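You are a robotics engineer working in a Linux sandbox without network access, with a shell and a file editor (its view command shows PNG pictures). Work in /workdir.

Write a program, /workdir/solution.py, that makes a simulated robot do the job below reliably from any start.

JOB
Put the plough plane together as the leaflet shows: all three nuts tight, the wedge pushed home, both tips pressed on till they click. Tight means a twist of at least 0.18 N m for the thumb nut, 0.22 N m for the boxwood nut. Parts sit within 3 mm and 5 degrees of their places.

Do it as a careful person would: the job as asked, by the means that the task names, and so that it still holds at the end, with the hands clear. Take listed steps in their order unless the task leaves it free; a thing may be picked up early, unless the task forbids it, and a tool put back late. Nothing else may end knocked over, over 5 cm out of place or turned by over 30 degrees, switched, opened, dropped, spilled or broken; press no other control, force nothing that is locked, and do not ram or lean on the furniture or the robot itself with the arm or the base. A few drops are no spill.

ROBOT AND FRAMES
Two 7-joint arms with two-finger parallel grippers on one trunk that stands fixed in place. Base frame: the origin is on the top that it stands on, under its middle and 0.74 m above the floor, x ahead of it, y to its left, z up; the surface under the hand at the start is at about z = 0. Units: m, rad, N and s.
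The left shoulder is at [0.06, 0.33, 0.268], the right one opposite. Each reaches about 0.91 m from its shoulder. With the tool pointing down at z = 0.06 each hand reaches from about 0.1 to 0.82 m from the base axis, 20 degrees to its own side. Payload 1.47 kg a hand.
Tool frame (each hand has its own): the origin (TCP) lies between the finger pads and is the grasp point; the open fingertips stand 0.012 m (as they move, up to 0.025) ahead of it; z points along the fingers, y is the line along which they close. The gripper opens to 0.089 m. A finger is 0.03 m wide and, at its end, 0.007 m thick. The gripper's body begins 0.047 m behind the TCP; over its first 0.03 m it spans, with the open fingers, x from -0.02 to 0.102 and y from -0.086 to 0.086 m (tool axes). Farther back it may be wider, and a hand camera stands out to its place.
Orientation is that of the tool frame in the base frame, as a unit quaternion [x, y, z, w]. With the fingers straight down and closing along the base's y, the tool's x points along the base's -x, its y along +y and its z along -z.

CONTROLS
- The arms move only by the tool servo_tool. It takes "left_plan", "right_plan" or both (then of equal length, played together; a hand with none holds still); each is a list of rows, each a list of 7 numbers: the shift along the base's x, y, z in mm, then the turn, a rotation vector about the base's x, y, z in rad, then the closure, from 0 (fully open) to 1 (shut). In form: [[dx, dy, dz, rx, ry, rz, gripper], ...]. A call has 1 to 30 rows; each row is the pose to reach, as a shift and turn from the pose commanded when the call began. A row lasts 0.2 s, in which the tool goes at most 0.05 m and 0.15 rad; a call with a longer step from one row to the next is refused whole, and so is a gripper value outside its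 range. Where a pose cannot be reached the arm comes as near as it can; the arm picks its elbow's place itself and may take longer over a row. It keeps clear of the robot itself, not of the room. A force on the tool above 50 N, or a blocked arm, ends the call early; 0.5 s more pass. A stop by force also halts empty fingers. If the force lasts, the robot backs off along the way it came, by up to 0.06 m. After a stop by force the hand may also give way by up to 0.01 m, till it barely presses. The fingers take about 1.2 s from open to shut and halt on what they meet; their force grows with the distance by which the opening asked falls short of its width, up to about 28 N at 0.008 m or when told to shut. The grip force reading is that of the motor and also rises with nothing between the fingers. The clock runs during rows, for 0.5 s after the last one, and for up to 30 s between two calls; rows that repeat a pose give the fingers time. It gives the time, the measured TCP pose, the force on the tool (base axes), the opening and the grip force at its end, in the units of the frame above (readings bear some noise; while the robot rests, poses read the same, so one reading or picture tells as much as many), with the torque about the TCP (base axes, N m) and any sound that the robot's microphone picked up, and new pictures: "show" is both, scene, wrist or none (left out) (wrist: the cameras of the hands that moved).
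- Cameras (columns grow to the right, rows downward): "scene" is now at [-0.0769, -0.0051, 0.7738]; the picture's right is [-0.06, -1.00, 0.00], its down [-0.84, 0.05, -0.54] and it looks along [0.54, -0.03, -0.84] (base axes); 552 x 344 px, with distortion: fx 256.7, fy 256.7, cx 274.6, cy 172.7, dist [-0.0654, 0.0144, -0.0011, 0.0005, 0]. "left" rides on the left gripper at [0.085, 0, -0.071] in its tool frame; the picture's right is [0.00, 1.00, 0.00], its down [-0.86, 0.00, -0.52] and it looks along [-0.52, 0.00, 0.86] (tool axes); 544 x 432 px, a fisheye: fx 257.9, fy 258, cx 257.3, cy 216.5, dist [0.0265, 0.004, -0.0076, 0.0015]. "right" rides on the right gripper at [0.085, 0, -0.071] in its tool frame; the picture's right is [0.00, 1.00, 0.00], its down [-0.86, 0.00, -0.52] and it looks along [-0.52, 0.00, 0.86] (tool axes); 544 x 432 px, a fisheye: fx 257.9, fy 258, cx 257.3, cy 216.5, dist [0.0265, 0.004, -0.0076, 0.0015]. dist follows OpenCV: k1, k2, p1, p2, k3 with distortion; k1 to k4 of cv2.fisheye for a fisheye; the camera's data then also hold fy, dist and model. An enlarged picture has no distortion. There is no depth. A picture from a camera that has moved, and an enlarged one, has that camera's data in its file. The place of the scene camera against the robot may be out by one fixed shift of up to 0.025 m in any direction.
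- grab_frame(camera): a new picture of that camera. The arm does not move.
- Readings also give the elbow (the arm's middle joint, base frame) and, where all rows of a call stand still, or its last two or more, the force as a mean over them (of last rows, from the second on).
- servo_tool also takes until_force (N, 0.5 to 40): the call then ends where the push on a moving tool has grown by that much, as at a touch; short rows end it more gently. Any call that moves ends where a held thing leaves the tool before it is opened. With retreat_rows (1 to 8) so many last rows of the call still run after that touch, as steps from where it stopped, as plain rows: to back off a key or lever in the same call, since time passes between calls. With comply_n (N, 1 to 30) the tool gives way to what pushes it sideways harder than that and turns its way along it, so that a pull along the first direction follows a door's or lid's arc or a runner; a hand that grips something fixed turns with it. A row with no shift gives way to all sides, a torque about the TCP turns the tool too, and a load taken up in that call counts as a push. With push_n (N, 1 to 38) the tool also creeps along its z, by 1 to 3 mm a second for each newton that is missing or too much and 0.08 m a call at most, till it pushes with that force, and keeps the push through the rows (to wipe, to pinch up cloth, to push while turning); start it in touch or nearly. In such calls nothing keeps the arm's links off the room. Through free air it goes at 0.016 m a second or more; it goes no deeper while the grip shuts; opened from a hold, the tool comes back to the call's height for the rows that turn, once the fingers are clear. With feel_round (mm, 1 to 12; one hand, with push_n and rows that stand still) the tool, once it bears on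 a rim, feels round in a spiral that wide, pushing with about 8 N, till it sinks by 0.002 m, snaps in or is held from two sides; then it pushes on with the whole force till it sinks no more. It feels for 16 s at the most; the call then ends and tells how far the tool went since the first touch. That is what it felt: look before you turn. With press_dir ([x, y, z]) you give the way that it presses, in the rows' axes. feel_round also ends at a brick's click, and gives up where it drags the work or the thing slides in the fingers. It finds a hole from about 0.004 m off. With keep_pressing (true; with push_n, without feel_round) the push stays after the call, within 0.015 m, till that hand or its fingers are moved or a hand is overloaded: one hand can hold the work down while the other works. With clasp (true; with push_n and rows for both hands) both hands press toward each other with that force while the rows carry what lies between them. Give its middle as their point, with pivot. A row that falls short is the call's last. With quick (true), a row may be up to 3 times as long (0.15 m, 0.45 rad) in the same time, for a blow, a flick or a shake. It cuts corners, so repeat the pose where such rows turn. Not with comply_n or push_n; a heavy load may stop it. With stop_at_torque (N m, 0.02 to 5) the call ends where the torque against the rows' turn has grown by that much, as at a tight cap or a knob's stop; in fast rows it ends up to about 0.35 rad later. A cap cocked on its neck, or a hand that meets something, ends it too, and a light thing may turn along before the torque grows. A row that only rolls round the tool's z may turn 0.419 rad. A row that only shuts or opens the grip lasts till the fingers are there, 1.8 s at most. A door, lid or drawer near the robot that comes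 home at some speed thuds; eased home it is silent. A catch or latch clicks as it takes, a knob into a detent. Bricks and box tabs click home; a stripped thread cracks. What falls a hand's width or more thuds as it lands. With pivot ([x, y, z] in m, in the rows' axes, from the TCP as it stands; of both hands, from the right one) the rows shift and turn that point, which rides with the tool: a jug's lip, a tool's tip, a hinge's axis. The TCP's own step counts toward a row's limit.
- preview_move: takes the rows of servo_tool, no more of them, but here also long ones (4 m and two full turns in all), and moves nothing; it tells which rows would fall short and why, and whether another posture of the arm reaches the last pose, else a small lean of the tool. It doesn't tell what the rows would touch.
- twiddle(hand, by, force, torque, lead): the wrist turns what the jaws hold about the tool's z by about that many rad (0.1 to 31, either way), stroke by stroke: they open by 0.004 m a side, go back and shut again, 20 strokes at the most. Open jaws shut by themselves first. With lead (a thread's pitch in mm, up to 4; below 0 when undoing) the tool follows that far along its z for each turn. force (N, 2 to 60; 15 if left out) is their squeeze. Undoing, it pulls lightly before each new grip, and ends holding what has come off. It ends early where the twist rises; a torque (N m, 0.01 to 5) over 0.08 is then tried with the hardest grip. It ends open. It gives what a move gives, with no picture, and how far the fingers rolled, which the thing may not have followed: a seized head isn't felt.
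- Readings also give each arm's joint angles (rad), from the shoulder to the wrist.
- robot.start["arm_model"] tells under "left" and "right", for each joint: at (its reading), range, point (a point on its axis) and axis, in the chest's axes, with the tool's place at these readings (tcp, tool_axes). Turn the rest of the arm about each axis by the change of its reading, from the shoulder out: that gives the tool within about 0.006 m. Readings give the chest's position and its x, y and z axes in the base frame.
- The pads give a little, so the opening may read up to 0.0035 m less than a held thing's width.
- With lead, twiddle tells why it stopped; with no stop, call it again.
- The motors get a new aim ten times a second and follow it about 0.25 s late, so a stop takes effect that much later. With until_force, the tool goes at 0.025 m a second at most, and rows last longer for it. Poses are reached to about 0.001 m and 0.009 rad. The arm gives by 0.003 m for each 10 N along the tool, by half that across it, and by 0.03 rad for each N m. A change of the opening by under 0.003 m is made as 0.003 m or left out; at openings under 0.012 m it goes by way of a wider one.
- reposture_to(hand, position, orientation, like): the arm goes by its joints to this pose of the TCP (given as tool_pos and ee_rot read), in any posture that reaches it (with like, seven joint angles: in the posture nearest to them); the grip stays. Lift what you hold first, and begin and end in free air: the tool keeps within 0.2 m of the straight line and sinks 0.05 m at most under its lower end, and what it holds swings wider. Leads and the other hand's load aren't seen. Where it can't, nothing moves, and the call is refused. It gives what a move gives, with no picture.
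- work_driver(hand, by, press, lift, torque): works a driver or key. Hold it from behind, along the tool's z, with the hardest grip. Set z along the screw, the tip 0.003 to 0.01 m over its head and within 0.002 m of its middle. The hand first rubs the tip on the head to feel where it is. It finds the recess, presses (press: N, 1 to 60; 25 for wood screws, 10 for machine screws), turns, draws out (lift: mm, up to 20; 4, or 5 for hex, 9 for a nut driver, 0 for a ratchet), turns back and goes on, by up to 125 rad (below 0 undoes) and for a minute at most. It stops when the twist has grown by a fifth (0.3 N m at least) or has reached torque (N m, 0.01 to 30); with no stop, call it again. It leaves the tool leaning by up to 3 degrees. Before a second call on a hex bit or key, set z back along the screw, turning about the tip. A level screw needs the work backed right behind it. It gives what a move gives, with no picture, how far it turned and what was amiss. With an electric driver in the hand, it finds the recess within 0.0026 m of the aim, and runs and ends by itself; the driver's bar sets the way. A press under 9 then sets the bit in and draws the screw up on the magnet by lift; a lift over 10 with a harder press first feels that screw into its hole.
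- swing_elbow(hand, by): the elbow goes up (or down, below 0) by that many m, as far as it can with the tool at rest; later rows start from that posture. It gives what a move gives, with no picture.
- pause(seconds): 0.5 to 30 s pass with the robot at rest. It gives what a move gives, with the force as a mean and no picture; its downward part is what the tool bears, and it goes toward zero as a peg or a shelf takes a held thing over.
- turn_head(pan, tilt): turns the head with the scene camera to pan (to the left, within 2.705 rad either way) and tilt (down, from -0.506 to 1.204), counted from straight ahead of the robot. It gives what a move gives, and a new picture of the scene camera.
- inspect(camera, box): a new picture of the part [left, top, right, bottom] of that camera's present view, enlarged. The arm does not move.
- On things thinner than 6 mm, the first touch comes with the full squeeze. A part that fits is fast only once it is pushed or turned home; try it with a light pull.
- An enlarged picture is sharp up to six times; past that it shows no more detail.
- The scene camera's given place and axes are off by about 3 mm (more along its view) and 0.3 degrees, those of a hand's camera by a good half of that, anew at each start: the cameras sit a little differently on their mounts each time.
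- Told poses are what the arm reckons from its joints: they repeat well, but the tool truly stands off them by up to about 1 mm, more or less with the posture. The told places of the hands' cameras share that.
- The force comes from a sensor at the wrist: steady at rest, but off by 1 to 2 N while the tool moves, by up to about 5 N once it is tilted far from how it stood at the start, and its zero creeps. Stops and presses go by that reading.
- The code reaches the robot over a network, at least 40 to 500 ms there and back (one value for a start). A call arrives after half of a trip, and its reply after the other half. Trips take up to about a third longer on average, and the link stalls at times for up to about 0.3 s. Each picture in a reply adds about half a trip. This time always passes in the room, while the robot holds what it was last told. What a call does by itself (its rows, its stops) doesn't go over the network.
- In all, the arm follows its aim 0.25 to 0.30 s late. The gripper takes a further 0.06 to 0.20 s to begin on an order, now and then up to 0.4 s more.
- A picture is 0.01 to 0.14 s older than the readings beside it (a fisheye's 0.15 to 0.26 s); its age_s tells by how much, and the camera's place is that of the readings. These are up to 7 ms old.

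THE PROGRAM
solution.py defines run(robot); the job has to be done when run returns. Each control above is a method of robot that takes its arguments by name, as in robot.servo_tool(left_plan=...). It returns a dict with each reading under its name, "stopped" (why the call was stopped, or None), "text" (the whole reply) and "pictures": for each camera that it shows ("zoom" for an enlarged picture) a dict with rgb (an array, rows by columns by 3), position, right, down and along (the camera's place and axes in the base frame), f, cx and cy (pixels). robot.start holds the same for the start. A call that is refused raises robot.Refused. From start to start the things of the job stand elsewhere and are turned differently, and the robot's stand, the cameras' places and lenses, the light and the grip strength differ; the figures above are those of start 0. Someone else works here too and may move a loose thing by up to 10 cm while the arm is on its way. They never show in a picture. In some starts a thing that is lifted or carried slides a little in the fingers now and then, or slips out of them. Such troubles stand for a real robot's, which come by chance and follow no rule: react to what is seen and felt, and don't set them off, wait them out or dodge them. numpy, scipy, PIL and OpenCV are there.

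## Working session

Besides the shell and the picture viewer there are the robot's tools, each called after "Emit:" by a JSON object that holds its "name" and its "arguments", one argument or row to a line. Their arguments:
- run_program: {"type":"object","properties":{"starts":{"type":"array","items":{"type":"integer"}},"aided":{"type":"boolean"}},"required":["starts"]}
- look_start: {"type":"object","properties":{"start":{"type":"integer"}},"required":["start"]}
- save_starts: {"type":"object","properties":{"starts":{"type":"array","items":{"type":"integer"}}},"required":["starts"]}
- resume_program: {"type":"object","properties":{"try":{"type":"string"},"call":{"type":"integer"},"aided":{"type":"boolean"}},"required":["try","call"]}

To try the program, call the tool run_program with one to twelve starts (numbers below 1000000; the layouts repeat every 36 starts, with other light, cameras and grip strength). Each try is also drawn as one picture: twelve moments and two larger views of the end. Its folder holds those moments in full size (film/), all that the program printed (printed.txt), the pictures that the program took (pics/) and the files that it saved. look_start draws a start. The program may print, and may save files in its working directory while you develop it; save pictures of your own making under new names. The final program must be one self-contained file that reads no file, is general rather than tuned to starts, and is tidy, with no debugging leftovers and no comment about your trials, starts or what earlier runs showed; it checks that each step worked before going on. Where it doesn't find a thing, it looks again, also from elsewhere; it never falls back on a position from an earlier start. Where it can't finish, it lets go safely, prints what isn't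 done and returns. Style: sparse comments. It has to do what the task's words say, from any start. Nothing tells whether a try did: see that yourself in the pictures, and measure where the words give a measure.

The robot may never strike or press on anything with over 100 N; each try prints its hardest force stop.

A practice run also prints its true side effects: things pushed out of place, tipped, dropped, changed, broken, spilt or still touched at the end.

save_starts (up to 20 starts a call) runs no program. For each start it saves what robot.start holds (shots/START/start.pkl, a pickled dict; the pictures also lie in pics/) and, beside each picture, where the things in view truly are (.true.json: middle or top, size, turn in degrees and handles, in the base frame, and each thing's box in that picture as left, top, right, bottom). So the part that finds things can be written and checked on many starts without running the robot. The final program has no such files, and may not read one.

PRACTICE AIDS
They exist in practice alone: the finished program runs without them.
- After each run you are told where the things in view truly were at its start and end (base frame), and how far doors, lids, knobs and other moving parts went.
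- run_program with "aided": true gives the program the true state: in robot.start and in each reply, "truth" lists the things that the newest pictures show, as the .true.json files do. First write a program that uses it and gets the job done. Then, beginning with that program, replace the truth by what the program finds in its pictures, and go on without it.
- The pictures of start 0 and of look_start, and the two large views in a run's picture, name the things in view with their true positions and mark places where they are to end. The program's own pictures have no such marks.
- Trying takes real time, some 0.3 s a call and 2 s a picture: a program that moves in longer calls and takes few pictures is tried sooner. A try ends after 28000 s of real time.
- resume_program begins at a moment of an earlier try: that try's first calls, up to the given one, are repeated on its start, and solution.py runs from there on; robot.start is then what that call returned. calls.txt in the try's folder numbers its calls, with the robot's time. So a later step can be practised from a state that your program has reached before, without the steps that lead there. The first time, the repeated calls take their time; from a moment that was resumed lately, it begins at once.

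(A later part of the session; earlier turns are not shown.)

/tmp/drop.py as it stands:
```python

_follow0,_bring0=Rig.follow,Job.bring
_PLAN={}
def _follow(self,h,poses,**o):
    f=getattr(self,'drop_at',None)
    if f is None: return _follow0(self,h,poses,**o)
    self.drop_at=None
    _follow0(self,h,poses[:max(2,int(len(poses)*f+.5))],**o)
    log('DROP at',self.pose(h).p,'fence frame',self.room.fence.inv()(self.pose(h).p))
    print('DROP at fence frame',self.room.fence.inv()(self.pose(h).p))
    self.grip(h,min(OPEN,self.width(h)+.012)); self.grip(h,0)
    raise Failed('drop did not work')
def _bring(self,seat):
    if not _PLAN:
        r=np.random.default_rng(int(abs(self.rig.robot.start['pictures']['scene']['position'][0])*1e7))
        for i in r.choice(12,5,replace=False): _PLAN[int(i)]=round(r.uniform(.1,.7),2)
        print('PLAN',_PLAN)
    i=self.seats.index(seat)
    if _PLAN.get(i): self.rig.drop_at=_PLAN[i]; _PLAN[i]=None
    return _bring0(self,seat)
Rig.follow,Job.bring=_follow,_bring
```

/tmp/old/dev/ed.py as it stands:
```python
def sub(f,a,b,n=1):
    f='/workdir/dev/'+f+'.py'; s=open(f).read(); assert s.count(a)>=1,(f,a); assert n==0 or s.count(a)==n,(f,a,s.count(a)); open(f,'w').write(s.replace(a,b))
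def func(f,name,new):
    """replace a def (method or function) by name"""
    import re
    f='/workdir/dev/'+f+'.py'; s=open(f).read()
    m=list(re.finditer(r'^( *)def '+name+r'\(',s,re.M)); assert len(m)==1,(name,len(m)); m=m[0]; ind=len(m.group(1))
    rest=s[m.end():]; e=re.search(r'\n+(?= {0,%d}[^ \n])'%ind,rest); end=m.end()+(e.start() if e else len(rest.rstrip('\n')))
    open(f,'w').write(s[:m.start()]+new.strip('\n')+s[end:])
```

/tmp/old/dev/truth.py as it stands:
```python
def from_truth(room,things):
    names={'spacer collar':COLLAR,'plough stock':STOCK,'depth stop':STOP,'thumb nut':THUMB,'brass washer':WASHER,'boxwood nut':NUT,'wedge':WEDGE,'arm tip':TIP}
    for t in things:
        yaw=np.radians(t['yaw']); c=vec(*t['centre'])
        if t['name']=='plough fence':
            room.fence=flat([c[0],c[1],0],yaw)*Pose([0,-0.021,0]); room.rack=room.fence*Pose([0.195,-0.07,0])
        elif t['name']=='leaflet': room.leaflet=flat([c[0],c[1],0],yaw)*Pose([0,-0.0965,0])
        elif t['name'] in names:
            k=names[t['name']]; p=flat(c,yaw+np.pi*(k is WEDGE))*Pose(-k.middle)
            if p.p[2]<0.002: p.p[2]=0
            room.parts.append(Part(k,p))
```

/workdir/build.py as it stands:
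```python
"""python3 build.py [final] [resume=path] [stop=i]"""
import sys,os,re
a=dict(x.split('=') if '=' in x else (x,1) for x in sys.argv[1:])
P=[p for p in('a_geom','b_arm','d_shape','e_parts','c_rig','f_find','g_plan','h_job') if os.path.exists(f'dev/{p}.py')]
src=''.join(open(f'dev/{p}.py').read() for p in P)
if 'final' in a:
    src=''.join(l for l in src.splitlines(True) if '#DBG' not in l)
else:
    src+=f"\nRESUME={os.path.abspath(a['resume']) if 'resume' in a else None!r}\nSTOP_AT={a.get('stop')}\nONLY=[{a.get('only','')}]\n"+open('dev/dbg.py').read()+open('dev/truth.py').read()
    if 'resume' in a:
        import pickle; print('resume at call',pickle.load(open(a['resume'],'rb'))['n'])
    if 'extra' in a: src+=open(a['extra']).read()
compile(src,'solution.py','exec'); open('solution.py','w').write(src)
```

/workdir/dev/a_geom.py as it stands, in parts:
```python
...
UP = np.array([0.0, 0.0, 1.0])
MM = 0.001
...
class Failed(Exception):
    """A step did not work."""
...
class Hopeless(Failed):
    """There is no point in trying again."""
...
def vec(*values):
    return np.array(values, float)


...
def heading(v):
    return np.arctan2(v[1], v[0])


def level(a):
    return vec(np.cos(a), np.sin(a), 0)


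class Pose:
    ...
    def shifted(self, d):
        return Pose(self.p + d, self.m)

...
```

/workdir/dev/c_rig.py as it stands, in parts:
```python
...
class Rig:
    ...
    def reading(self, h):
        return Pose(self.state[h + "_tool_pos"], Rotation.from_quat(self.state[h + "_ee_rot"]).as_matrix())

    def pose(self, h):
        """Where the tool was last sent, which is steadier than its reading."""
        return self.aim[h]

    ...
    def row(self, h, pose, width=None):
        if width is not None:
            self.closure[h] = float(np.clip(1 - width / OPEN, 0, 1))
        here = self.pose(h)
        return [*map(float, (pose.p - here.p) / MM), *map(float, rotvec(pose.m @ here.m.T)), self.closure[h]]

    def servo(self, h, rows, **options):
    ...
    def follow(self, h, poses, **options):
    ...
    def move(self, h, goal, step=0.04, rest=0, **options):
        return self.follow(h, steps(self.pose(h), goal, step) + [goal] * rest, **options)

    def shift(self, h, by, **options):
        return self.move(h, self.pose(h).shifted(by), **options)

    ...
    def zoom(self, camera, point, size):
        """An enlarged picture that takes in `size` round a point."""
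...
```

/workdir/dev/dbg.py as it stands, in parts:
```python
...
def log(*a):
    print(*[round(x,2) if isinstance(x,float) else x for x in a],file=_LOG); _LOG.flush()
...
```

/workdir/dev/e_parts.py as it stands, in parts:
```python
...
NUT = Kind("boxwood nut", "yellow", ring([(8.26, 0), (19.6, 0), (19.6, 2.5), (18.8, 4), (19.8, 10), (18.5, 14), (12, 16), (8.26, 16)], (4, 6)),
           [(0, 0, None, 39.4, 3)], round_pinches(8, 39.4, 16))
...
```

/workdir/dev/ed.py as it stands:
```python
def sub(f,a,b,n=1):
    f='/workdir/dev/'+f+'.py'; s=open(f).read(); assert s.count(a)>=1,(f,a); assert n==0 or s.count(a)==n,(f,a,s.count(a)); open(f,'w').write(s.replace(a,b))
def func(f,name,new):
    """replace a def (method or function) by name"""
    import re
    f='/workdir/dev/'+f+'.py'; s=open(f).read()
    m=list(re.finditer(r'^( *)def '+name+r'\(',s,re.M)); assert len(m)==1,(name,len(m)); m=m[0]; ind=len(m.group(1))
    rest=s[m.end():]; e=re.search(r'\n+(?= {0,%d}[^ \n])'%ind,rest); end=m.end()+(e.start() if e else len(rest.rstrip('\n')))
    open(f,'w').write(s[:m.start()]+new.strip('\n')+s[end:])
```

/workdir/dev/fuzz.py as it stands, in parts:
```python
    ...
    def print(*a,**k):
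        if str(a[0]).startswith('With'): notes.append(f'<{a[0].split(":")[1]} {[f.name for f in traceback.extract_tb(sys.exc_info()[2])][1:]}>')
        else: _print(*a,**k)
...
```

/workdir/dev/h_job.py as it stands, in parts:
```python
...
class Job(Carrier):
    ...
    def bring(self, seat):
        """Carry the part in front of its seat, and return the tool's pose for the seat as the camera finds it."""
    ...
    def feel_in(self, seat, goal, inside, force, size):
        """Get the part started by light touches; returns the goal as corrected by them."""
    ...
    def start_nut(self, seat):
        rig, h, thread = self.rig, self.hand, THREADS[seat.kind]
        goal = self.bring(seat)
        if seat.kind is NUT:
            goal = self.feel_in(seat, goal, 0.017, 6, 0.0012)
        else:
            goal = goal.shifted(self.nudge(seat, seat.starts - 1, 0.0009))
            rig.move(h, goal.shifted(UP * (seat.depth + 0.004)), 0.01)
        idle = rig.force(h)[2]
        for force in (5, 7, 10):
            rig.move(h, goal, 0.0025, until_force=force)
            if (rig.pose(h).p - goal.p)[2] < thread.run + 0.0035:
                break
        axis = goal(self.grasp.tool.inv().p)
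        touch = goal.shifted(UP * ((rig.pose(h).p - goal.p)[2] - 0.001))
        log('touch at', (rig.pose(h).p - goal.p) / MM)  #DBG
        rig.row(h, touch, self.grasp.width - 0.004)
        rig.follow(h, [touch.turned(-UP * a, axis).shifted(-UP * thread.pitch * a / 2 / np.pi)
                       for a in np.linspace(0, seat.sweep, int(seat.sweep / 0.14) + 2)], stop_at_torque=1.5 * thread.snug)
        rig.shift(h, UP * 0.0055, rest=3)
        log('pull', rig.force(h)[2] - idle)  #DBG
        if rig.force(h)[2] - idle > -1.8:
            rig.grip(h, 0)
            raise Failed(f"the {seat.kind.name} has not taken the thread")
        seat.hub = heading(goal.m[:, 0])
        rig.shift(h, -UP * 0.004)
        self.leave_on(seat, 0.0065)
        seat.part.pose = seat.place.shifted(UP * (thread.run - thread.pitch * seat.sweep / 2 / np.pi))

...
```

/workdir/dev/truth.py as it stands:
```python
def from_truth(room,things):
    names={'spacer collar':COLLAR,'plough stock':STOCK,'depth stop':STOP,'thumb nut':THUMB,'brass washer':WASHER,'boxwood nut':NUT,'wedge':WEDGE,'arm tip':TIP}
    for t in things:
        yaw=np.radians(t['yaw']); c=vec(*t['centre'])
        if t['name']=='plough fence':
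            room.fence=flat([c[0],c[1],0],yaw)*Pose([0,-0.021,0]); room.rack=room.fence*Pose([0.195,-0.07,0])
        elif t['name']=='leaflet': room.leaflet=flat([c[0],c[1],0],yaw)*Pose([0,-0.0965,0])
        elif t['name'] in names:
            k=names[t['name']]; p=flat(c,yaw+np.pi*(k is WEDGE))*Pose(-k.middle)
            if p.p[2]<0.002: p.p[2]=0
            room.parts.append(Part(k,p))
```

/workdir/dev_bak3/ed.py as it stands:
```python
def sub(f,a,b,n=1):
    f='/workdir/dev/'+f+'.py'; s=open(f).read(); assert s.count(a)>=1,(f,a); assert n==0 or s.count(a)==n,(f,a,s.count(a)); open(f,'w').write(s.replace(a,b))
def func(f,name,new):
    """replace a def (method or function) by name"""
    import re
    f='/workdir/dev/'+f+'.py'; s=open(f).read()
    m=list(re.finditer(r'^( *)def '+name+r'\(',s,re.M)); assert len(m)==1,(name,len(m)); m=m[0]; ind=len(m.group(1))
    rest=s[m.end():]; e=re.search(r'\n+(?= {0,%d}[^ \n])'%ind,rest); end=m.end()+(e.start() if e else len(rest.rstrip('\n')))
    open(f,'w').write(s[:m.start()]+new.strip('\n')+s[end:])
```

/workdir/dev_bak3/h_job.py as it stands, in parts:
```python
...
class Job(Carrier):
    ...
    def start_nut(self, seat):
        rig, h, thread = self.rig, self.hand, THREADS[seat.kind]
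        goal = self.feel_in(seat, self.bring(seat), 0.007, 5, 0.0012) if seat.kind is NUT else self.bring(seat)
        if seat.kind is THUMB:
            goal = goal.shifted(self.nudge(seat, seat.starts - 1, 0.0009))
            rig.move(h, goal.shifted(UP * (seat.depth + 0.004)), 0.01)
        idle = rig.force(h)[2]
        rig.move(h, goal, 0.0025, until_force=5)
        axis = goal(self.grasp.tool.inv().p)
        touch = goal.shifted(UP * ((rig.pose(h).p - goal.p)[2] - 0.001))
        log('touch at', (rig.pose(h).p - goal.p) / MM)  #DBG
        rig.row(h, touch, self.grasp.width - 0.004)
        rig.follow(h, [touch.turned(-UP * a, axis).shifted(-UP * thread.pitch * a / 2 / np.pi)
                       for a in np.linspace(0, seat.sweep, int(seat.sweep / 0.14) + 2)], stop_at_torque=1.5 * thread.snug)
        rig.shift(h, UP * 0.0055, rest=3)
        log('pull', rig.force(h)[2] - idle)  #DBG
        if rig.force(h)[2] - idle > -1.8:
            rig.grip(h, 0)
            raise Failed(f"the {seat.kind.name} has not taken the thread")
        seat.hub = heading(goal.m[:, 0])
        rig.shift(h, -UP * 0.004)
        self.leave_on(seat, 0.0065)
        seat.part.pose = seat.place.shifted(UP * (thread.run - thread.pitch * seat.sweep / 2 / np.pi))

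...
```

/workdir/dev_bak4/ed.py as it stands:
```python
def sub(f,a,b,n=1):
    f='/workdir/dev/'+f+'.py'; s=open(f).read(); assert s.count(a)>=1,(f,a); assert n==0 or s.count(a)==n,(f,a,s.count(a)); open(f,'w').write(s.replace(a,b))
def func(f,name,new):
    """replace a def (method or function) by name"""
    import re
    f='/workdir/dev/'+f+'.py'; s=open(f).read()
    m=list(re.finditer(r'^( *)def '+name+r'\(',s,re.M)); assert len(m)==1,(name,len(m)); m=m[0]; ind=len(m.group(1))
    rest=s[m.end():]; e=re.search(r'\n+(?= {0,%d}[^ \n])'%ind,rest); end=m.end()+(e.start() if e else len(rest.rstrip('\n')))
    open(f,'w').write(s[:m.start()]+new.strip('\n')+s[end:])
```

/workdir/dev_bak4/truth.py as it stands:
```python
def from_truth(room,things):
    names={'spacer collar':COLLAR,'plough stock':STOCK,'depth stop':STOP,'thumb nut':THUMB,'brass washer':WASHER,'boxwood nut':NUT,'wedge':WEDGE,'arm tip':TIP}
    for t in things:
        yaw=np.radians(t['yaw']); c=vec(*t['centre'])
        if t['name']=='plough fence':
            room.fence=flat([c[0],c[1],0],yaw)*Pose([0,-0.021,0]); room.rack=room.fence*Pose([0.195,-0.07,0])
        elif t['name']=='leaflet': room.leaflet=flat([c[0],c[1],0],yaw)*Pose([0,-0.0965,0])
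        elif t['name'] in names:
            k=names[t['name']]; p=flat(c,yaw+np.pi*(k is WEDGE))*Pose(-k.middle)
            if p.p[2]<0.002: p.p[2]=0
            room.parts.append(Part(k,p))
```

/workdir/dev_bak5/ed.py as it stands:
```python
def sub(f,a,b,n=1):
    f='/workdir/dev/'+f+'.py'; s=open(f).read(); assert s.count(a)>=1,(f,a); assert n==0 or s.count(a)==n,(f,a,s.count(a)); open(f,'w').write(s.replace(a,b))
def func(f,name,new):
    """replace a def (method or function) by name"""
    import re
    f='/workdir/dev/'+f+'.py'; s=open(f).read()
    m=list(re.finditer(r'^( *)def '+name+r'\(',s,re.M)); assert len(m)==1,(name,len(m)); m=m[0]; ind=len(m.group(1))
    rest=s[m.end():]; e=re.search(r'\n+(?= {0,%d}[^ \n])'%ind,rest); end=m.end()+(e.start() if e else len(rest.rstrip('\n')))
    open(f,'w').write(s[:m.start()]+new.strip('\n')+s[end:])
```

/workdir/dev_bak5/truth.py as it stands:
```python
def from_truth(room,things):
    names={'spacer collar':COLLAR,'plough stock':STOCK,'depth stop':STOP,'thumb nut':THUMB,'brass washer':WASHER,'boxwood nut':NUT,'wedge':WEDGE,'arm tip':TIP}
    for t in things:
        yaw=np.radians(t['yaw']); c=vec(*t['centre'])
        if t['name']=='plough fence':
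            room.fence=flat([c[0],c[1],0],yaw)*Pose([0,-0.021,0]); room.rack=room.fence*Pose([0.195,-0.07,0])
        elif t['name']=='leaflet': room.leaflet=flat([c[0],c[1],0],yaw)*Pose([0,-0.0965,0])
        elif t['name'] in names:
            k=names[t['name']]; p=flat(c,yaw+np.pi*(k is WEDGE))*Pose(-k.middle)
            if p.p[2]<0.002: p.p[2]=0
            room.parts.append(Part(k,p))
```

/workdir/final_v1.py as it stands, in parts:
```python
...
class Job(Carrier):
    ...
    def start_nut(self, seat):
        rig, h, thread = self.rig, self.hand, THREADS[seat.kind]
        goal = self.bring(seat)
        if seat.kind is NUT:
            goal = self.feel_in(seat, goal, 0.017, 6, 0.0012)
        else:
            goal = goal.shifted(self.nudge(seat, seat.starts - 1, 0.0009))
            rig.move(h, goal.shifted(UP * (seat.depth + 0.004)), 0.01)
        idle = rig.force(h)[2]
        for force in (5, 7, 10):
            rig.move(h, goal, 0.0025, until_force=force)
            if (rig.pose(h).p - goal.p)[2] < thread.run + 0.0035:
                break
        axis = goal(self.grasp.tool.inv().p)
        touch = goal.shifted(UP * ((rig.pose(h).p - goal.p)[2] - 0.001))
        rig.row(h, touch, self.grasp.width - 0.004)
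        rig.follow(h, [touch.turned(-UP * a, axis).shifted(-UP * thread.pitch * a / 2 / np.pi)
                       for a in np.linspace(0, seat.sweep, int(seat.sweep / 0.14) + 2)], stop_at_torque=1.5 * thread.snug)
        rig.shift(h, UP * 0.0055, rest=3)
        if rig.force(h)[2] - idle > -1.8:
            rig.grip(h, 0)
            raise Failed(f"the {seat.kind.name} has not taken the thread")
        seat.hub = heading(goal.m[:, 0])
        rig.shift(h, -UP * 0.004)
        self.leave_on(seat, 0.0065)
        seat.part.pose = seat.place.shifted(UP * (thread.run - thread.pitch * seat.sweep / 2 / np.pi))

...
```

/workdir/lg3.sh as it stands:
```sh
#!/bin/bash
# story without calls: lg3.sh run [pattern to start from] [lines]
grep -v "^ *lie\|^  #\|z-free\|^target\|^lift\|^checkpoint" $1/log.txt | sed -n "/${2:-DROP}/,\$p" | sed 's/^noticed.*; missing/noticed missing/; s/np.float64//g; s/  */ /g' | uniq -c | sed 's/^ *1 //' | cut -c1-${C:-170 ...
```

```bash
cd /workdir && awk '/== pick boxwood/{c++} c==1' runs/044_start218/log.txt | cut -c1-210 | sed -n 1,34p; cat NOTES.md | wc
```

```text
== pick boxwood nut [ 0.12  0.11 -0.00] [(np.float64(0.91), 'right', (0, 0)), (np.float64(0.91), 'right', (0, 0))]
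  #167 t365.4 r679 servo left_plan=17 p[0.3324,0.5172,0.4385] F[0.2,0.1,0.1] T[-0.01,0.01,0.0] w0.0436 g0.0
calib right [-0.59 -1.04  3.18] 0.98
  #170 t370.8 r689 servo right_plan=19 p[0.1188,0.1138,0.0717] F[-0.4,-0.1,0.6] T[0.03,-0.05,0.01] w0.0888 g0.2
  #171 t372.4 r692 servo right_plan=1 p[0.1191,0.1138,0.0718] F[-0.3,-0.1,0.5] T[0.02,-0.04,0.01] w0.0476 g0.1
look boxwood nut [ 2.04 -0.95  0.00] 0.0 0.65 tilt 0.0 [boxwo truth-seen [ 0.10 -0.82 -0.00] tilt 0]
  #173 t375.2 r697 servo right_plan=6 until_force=6 p[0.1223,0.1129,0.0261] F[0.0,0.1,0.9] T[0.0,0.0,0.0] w0.0476 g0.0
  #174 t377.0 r700 servo right_plan=1 p[0.1223,0.113,0.0263] F[-0.2,0.1,1.0] T[0.0,-0.02,-0.01] w0.0396 g19.3
  #175 t381.0 r710 servo right_plan=15 p[0.4597,-0.0361,0.1644] F[-0.3,0.3,0.6] T[-0.03,-0.06,0.0] w0.0396 g19.6
held [1.38 0.04 1.41] 0.0 0.59 free [0.41 0.02 0.27] [ 0.05  0.71 -0.00] 0.68
target [-0.02  0.39  0.00] -0.0 0.72
  z-free [-1.28 -0.01  2.12] 0.79
  #177 t382.9 r716 servo right_plan=3 p[0.4612,-0.0351,0.1432] F[0.1,0.2,0.9] T[-0.02,0.03,0.0] w0.0396 g18.8
  #178 t385.0 r721 servo right_plan=7 until_force=6 p[0.4617,-0.0351,0.1286] F[-0.2,0.1,0.5] T[-0.01,-0.03,0.0] w0.0392 g19.0 stopped in row 7 (right hand): the force on the tool changed by as much as was asked
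feel 0 in by 9.93
  #179 t385.9 r723 servo right_plan=1 p[0.4615,-0.0353,0.133] F[-0.5,-0.1,0.6] T[0.02,-0.08,-0.01] w0.0392 g19.4
  #180 t386.9 r725 servo right_plan=2 p[0.4627,-0.0349,0.1439] F[-0.5,0.1,0.4] T[-0.01,-0.08,-0.01] w0.0392 g19.7
  #181 t389.0 r731 servo right_plan=7 until_force=6 p[0.462,-0.0353,0.1273] F[-0.7,-0.1,0.7] T[-0.05,0.0,-0.01] w0.0392 g19.1 stopped in row 7 (right hand): the force on the tool changed by as much as was asked
feel 1 in by 11.3
  #182 t389.8 r733 servo right_plan=1 p[0.4622,-0.0353,0.1316] F[-0.1,0.1,0.6] T[0.0,-0.02,0.0] w0.0392 g19.4
  #183 t390.9 r735 servo right_plan=2 p[0.46,-0.0352,0.1438] F[-0.1,0.2,0.7] T[-0.02,0.0,-0.01] w0.0392 g19.1
  #184 t392.9 r741 servo right_plan=7 until_force=6 p[0.4611,-0.0353,0.1228] F[2.4,0.1,2.4] T[-0.01,-0.12,0.0] w0.0392 g19.4
feel 2 in by 17.0
  #185 t394.1 r745 servo right_plan=5 until_force=5 p[0.4604,-0.0356,0.1223] F[1.0,0.1,0.3] T[0.01,-0.05,-0.01] w0.0392 g19.6 stopped in row 3 (right hand): the force on the tool changed by as much as was asked
touch at [-0.00  0.00 11.80]
  #186 t398.9 r764 servo right_plan=21 stop_at_torque=0.15000000000000002 p[0.4586,-0.0359,0.1216] F[2.5,0.5,1.9] T[0.01,-0.05,-0.01] w0.0392 g8.4
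  #187 t403.1 r782 servo right_plan=18 stop_at_torque=0.15000000000000002 p[0.4602,-0.0348,0.12] F[3.9,-0.5,0.4] T[-0.02,0.01,0.04] w0.0392 g8.8
  #188 t404.6 r788 servo right_plan=4 p[0.4586,-0.0351,0.124] F[-0.5,0.0,-4.1] T[-0.05,-0.09,-0.03] w0.0392 g8.4
pull -6.5
  #189 t405.4 r791 servo right_plan=1 p[0.4601,-0.0338,0.1216] F[1.5,0.5,-2.1] T[0.0,0.04,0.0] w0.0392 g9.0
  #190 t407.0 r793 servo right_plan=1 p[0.4592,-0.0345,0.1219] F[-0.2,0.3,0.5] T[-0.03,-0.04,0.0] w0.046 g0.0
  #191 t410.7 r798 servo right_plan=15 p[0.4598,-0.0357,0.1215] F[0.0,0.3,0.6] T[-0.03,-0.01,-0.01] w0.046 g0.1
  #192 t415.4 r813 servo right_plan=14 stop_at_torque=0.1 p[0.4602,-0.0353,0.12] F[0.6,1.6,1.4] T[0.01,0.01,0.02] w0.0396 g8.6
  #193 t419.3 r818 servo right_plan=15 p[0.4601,-0.0348,0.1196] F[0.0,-0.2,1.0] T[0.05,0.01,0.0] w0.046 g0.1
     19     607    3792
```

```bash
cd /workdir && cat > /tmp/exp1.py <<'E'

def _start(self,seat):
    rig,h=self.rig,self.hand
    goal=self.bring(seat); top=seat.depth
    def depth(): return round(float((top-(rig.reading(h).p-goal.p)[2])/MM),1)
    def tilt():
        v=rig.zoom(h,self.carried.pose.p*[1,1,0]+UP*.12,.12)
        return [t['tilt'] for t in rig.truth if 'boxwood' in t['name'] and t['centre'][2]>.08]
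    for name in ('plain','wiggle','round'):
        out=[]
        for off in ([0,0],[1.5,0],[-1.5,0],[0,1.5],[0,-1.5],[2.2,2.2],[-2.2,-2.2]):
            aim=goal.shifted(vec(*off,0)*MM)
            rig.move(h,aim.shifted(UP*(top+.004)),.01)
            t=rig.state['time_s']
            if name=='plain': rig.move(h,aim.shifted(UP*(top-.017)),.0036,until_force=6)
            if name=='round':
                rig.move(h,aim.shifted(UP*(top-.007)),.0036,until_force=4)
                rig.servo(h,[rig.row(h,rig.pose(h))]*3,push_n=5,feel_round=3); rig.aim[h]=rig.reading(h)
            if name=='wiggle':
                rig.move(h,aim.shifted(UP*(top-.009)),.0036,until_force=4)
                P=[aim.shifted(UP*(top-.012-.005*min(1,i/16))+level(i*.8)*.0022*np.sin(np.pi*i/28)) for i in range(1,29)]
                rig.follow(h,P,until_force=12)
            out.append((depth(),round(rig.state['time_s']-t,1)))
            rig.shift(h,UP*(top+.004-(rig.pose(h).p-goal.p)[2]),step=.01)
        print(name,out,tilt())
    raise Hopeless('experiment')
Job.start_nut=_start
Job.withdraw=lambda s,seat:None
E
python3 build.py resume=runs/044_start218/ck7.pkl extra=/tmp/exp1.py
```

```text
resume at call 166
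```

Emit:
{"name": "resume_program", "arguments": {
  "try": "044_start218",
  "call": 166,
  "aided": true
}}

```text
start 218: the program ran to its end; ended at 571 s after 90 calls; force stops 0; side effects: pp nut0 is still touched; picture: runs/045_start218/film.png
truly, at the start (base frame, m): plough stock middle [0.781, -0.008, 0.02], turned -13.0 degrees; wedge middle [0.681, -0.192, 0.006], turned 99.0 degrees; depth stop middle [0.129, -0.128, 0.015], turned 158.0 degrees; spacer collar middle [0.498, -0.166, 0.006], turned -98.0 degrees; brass washer middle [0.205, 0.035, 0.019], turned -180.0 degrees; spacer collar middle [0.301, -0.134, 0.006], turned -168.0 degrees; brass washer middle [0.15, 0.035, 0.019], turned -180.0 degrees; thumb nut middle [0.14, -0.16, 0.008], turned 67.0 degrees; boxwood nut middle [0.121, 0.113, 0.008], turned 94.0 degrees; arm tip middle [0.266, -0.077, 0.009], turned -89.0 degrees; boxwood nut middle [0.112, 0.205, 0.008], turned -116.0 degrees; arm tip middle [0.441, 0.02, 0.009], turned 44.0 degrees; leaflet middle [0.383, -0.343, 0.133], turned 176.0 degrees; plough fence middle [0.4, -0.056, 0.061], turned -180.0 degrees
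truly, at the end (base frame, m): plough stock middle [0.399, -0.035, 0.07], turned 180.0 degrees; wedge middle [0.681, -0.192, 0.006], turned 99.0 degrees; depth stop middle [0.399, -0.037, 0.086], turned 179.0 degrees; spacer collar middle [0.339, -0.035, 0.044], turned -98.0 degrees; brass washer middle [0.459, -0.035, 0.082], turned -167.0 degrees; spacer collar middle [0.459, -0.035, 0.044], turned -124.0 degrees; brass washer middle [0.34, -0.036, 0.082], turned 165.0 degrees; thumb nut middle [0.399, -0.031, 0.09], turned -161.0 degrees; boxwood nut middle [0.46, -0.035, 0.125], turned 180.0 degrees; arm tip middle [0.266, -0.077, 0.009], turned -89.0 degrees; boxwood nut middle [0.112, 0.205, 0.008], turned -116.0 degrees; arm tip middle [0.441, 0.02, 0.009], turned 44.0 degrees; plough fence middle [0.399, -0.056, 0.061], turned 180.0 degrees; leaflet middle [0.383, -0.343, 0.133], turned 176.0 degrees
plain [(15.2, 2.7), (10.7, 2.0), (6.4, 1.8), (15.4, 1.9), (15.3, 1.8), (10.0, 1.8), (6.4, 1.8)] [10]
wiggle [(15.3, 7.7), (15.5, 7.7), (15.4, 7.9), (15.5, 7.7), (15.5, 7.6), (10.0, 4.1), (15.2, 7.9)] [11]
round [(18.2, 15.6), (18.5, 19.7), (18.5, 14.6), (18.4, 6.2), (18.5, 9.9), (18.4, 7.2), (18.6, 7.5)] [2]
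Stopped: experiment. Not done: spacer collar, spacer collar, stock, depth stop, thumb nut, brass washer, brass washer, boxwood nut, boxwood nut, wedge, arm tip, arm tip.
```

```bash
cd /workdir && grep -A1 "feel_round" runs/045_start218/log.txt | cut -c1-520
```

```text
  #230 t491.9 r818 servo right_plan=3 push_n=5 feel_round=3 p[0.4612,-0.0338,0.121] F[0.0,-0.6,1.5] T[0.11,-0.01,-0.01] w0.0392 g19.7 the right tool went since the first touch: [-0.0001, 0.0022, -0.0032] stopped in row 3 (right hand): it sank and bears again, or is held from two sides; the commanded pose is now the measured one
  #231 t493.1 r821 servo right_plan=3 p[0.4612,-0.0335,0.1434] F[-0.3,0.0,0.3] T[0.02,-0.05,0.0] w0.0392 g19.5
--
  #234 t513.7 r885 servo right_plan=3 push_n=5 feel_round=3 p[0.4597,-0.0357,0.1207] F[2.6,-1.4,8.3] T[0.11,-0.06,0.01] w0.0392 g19.9 the right tool went since the first touch: [-0.0008, -0.0013, 0.0001]
  #235 t514.9 r889 servo right_plan=3 p[0.4571,-0.0365,0.1383] F[-0.3,-0.1,0.2] T[0.02,-0.04,-0.01] w0.0392 g19.4
--
  #238 t530.4 r944 servo right_plan=3 push_n=5 feel_round=3 p[0.4611,-0.0359,0.1207] F[0.6,0.1,1.4] T[0.11,-0.03,0.0] w0.0392 g19.6 the right tool went since the first touch: [0.0042, -0.0013, -0.01] stopped in row 3 (right hand): it sank and bears again, or is held from two sides; the commanded pose is now the measured one
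  #239 t531.7 r948 servo right_plan=3 p[0.4607,-0.0359,0.1429] F[-0.3,-0.2,0.2] T[0.05,-0.05,0.0] w0.0392 g20.0
--
  #242 t538.7 r967 servo right_plan=3 push_n=5 feel_round=3 p[0.4603,-0.036,0.1208] F[0.7,-0.6,1.1] T[0.1,-0.05,-0.01] w0.0392 g20.3 the right tool went since the first touch: [0.0008, -0.0028, -0.0097] stopped in row 3 (right hand): it sank and bears again, or is held from two sides; the commanded pose is now the measured one
  #243 t540.0 r970 servo right_plan=3 p[0.4601,-0.0354,0.143] F[0.0,-0.2,0.5] T[0.05,-0.01,0.0] w0.0392 g20.0
--
  #246 t550.7 r1007 servo right_plan=3 push_n=5 feel_round=3 p[0.461,-0.0331,0.1207] F[-0.3,-0.5,0.7] T[0.12,-0.06,0.0] w0.0392 g19.7 the right tool went since the first touch: [0.0006, 0.0026, 0.0001] stopped in row 3 (right hand): it sank and bears again, or is held from two sides; the commanded pose is now the measured one
  #247 t552.0 r1012 servo right_plan=3 p[0.4611,-0.0329,0.1432] F[-0.2,-0.4,0.1] T[0.06,-0.03,0.0] w0.0392 g20.0
--
  #250 t560.0 r1037 servo right_plan=3 push_n=5 feel_round=3 p[0.4612,-0.034,0.1208] F[-0.4,-1.1,0.8] T[0.1,-0.04,0.01] w0.0392 g20.0 the right tool went since the first touch: [-0.0001, -0.0014, -0.0092] stopped in row 3 (right hand): it sank and bears again, or is held from two sides; the commanded pose is now the measured one
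  #251 t561.3 r1042 servo right_plan=3 p[0.4614,-0.0333,0.1434] F[-0.5,0.0,0.0] T[0.01,-0.07,-0.01] w0.0392 g20.2
--
  #254 t569.6 r1071 servo right_plan=3 push_n=5 feel_round=3 p[0.4609,-0.0355,0.1206] F[-0.1,0.2,1.5] T[0.08,-0.07,-0.01] w0.0392 g19.9 the right tool went since the first touch: [0.0032, 0.0009, -0.0095] stopped in row 3 (right hand): it sank and bears again, or is held from two sides; the commanded pose is now the measured one
  #255 t570.9 r1075 servo right_plan=3 p[0.4608,-0.0357,0.1434] F[-0.3,-0.2,0.2] T[0.03,-0.04,0.01] w0.0392 g19.5
```

```bash
cd /workdir && python3 - <<'E'
exec(open('dev/ed.py').read())
sub('h_job','self.feel_in(seat, goal, 0.017, 6, 0.0012)','self.feel_in(seat, goal, 0.006, 4, 0.0012)')
sub('h_job','''        for force in (5, 7, 10):
            rig.move(h, goal, 0.0025, until_force=force)
            if (rig.pose(h).p - goal.p)[2] < thread.run + 0.0035:
                break
''','''        rig.move(h, goal, 0.0025, until_force=5)
        if (rig.pose(h).p - goal.p)[2] > thread.run + 0.0035:
            sunk = rig.servo(h, [rig.row(h, rig.pose(h))] * 3, push_n=5, feel_round=3)["stopped"]
            log('round', (rig.pose(h).p - goal.p) / MM)  #DBG
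            if not sunk or (rig.pose(h).p - goal.p)[2] > thread.run + 0.0035:
                raise Failed(f"the {seat.kind.name} does not get down to the thread")
''')
E
cat > /tmp/exp2.py <<'E'

_b=Job.bring
def _bring(self,seat):
    g=_b(self,seat)
    if seat.kind is NUT and seat.starts==1: g=g.shifted(level(heading(g.m[:,0]))*(.002 if seat is self.seats[7] else -.002))
    return g
Job.bring=_bring
E
python3 build.py resume=runs/044_start218/ck7.pkl extra=/tmp/exp2.py stop=9
```

```text
resume at call 166
```

Emit:
{"name": "resume_program", "arguments": {
  "try": "044_start218",
  "call": 166,
  "aided": true
}}

```text
start 218: the program ran to its end; ended at 608 s after 88 calls; force stops 0; side effects: none; picture: runs/046_start218/film.png
truly, at the start (base frame, m): plough stock middle [0.781, -0.008, 0.02], turned -13.0 degrees; wedge middle [0.681, -0.192, 0.006], turned 99.0 degrees; depth stop middle [0.129, -0.128, 0.015], turned 158.0 degrees; spacer collar middle [0.498, -0.166, 0.006], turned -98.0 degrees; brass washer middle [0.205, 0.035, 0.019], turned -180.0 degrees; spacer collar middle [0.301, -0.134, 0.006], turned -168.0 degrees; brass washer middle [0.15, 0.035, 0.019], turned -180.0 degrees; thumb nut middle [0.14, -0.16, 0.008], turned 67.0 degrees; boxwood nut middle [0.121, 0.113, 0.008], turned 94.0 degrees; arm tip middle [0.266, -0.077, 0.009], turned -89.0 degrees; boxwood nut middle [0.112, 0.205, 0.008], turned -116.0 degrees; arm tip middle [0.441, 0.02, 0.009], turned 44.0 degrees; leaflet middle [0.383, -0.343, 0.133], turned 176.0 degrees; plough fence middle [0.4, -0.056, 0.061], turned -180.0 degrees
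truly, at the end (base frame, m): plough stock middle [0.399, -0.035, 0.07], turned -180.0 degrees; wedge middle [0.681, -0.192, 0.006], turned 99.0 degrees; depth stop middle [0.399, -0.037, 0.086], turned 180.0 degrees; brass washer middle [0.459, -0.035, 0.082], turned -164.0 degrees; brass washer middle [0.339, -0.036, 0.082], turned 164.0 degrees; thumb nut middle [0.399, -0.031, 0.09], turned -161.0 degrees; boxwood nut middle [0.459, -0.034, 0.092], turned 173.0 degrees; arm tip middle [0.266, -0.077, 0.009], turned -89.0 degrees; boxwood nut middle [0.339, -0.035, 0.092], turned 115.0 degrees; leaflet middle [0.383, -0.343, 0.133], turned 176.0 degrees
```

```bash
cd /workdir && d=$(ls -d runs/046*); C=190 ./lg3.sh $d "== pick boxwood" 50; grep -A6 "feel_round" $d/log.txt | cut -c1-200
```

```text
== pick boxwood nut [ 0.12 0.11 -0.00] [((0.91), 'right', (0, 0)), ((0.91), 'right', (0, 0))]
 TRUTH new wedge [ 681.00 -192.00 6.00] yaw 99.0 tilt 0
 TRUTH new boxwood nut [121.00 113.00 8.00] yaw 94.0 tilt 0
 TRUTH new arm tip [266.00 -77.00 9.00] yaw -89.0 tilt 0
 TRUTH new boxwood nut [112.00 205.00 8.00] yaw -116.0 tilt 0
calib right [-0.55 -1.05 3.12] 0.96
look boxwood nut [ 2.06 -0.82 0.00] -0.0 0.63 tilt 0.0 [boxwo truth-seen [ 0.08 -0.95 -0.00] tilt 0]
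 TRUTH new arm tip [441.00 20.00 9.00] yaw 44.0 tilt 0
held [1.04 0.01 0.96] -0.0 0.63 free [0.40 0.10 0.26] [0.52 0.68 0.00] 0.69
feel 0 in by 6.0
touch at [-0.00 0.00 11.69]
pull -2.4
gap boxwood nut [-0.04 -0.07 0.86] 0.62 [boxwo truth-seen [-0.34 -0.23 -0.86] tilt 0] 
== pick boxwood nut [ 0.11 0.21 -0.00] []
look boxwood nut [ 1.96 -2.44 0.00] -0.0 0.69 tilt 0.0 [boxwo truth-seen [ 0.87 0.55 -0.00] tilt 0]
 TRUTH new boxwood nut [ 220.00 -124.00 8.00] yaw -59.0 tilt 0
== pick boxwood nut [ 0.22 -0.12 -0.00] [((0.0), 'left', (0, 0)), ((0.0), 'left', (0, 0))]
look boxwood nut [-0.22 -0.75 0.00] -0.0 0.68 tilt 0.0 [boxwo truth-seen [1.72 1.02 0.00] tilt 0]
held [ 1.65 -0.33 1.21] -0.0 0.6 free [ 0.05 -0.03 0.03] [-0.21 0.11 -0.00] 0.6
feel 0 in by 6.0
round [-0.47 2.73 11.15]
touch at [-0.47 2.73 11.15]
pull -6.2
gap boxwood nut [-0.00 -0.00 0.72] 0.6 [boxwo truth-seen [-0.45 0.03 -0.72] tilt 0] 
  #226 t522.8 r376 servo left_plan=3 push_n=5 feel_round=3 p[0.339,-0.0358,0.1209] F[0.8,0.4,1.0] T[-0.08,-0.02,0.02] w0.0396 g19.6 the left tool went since the first touch: [-0.0012, 0.0027, -0.0101]
round [-0.47  2.73 11.15]
touch at [-0.47  2.73 11.15]
  #227 t527.7 r396 servo left_plan=21 stop_at_torque=0.15000000000000002 p[0.338,-0.0344,0.1196] F[-0.3,2.8,1.2] T[-0.03,0.0,0.05] w0.0392 g8.4
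  #228 t532.0 r416 servo left_plan=18 stop_at_torque=0.15000000000000002 p[0.3403,-0.0358,0.1187] F[-1.1,4.5,2.8] T[0.12,-0.03,0.04] w0.0392 g8.4
  #229 t533.4 r421 servo left_plan=4 p[0.3409,-0.0367,0.1206] F[2.4,1.4,-6.1] T[0.03,-0.07,0.0] w0.0392 g8.4
pull -6.2
```

```bash
cd /workdir && grep -h "^pull" runs/03[5-9]_*/log.txt runs/04*/log.txt | awk '{print $2}' | sort -n | tr '\n' ' '; echo; grep -B6 -A3 "^pull -2.4" runs/046*/log.txt | cut -c1-200
```

```text
-8.2 -8.2 -8.0 -7.2 -6.6 -6.5 -6.5 -6.5 -6.4 -6.2 -6.2 -6.2 -6.2 -6.2 -6.2 -6.1 -6.0 -5.9 -5.8 -5.8 -5.8 -5.8 -5.7 -5.7 -5.5 -5.4 -5.3 -5.3 -5.2 -5.1 -5.0 -4.9 -4.9 -4.8 -4.7 -4.7 -4.4 -4.1 -4.0 -3.7 -3.7 -3.7 -3.7 -3.5 -3.5 -3.5 -3.5 -3.5 -3.4 -3.3 -3.3 -3.3 -3.3 -3.2 -3.2 -3.1 -3.1 -3.1 -3.1 -3.0 -2.9 -2.9 -2.9 -2.4 -0.4 -0.1 0.0 
feel 0 in by 6.0
  #179 t386.6 r50 servo right_plan=10 until_force=5 p[0.4595,-0.0356,0.1216] F[2.8,0.9,1.3] T[-0.01,-0.1,0.02] w0.0396 g20.2 stopped in row 8 (right hand): the force on the tool changed by as much as 
touch at [-0.00  0.00 11.69]
  #180 t391.4 r69 servo right_plan=21 stop_at_torque=0.15000000000000002 p[0.4587,-0.0362,0.121] F[6.6,1.7,0.8] T[-0.06,-0.19,0.03] w0.0392 g8.3
  #181 t395.7 r86 servo right_plan=18 stop_at_torque=0.15000000000000002 p[0.4596,-0.0351,0.1201] F[4.9,1.4,2.2] T[-0.01,-0.08,0.03] w0.0392 g7.9
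  #182 t397.1 r90 servo right_plan=4 p[0.4588,-0.0354,0.1226] F[4.5,0.8,-2.1] T[-0.04,-0.2,0.03] w0.0392 g7.6
pull -2.4
  #183 t397.9 r93 servo right_plan=1 p[0.4598,-0.0352,0.1209] F[5.6,0.5,0.5] T[0.02,-0.07,0.03] w0.0392 g7.8
  #184 t400.4 r99 servo right_plan=1 p[0.46,-0.0355,0.1203] F[-0.3,0.1,0.8] T[-0.01,-0.05,0.0] w0.046 g0.1
  #185 t404.1 r103 servo right_plan=15 p[0.4595,-0.0358,0.12] F[0.1,0.3,0.9] T[-0.03,0.02,-0.01] w0.046 g0.1
```

```bash
cd /workdir && python3 - <<'E'
exec(open('dev/ed.py').read())
sub('h_job','''                raise Failed(f"the {seat.kind.name} does not get down to the thread")
''','''                raise Failed(f"the {seat.kind.name} does not get down to the thread")
            goal = goal.shifted((rig.pose(h).p - goal.p) * [0.5, 0.5, 0])
''')
sub('h_job','idle > -1.8:','idle > -1.4:')
E
rm -rf dev_bak6; cp -r dev dev_bak6; python3 build.py extra=/tmp/drop.py
```

```text
(no output)
```

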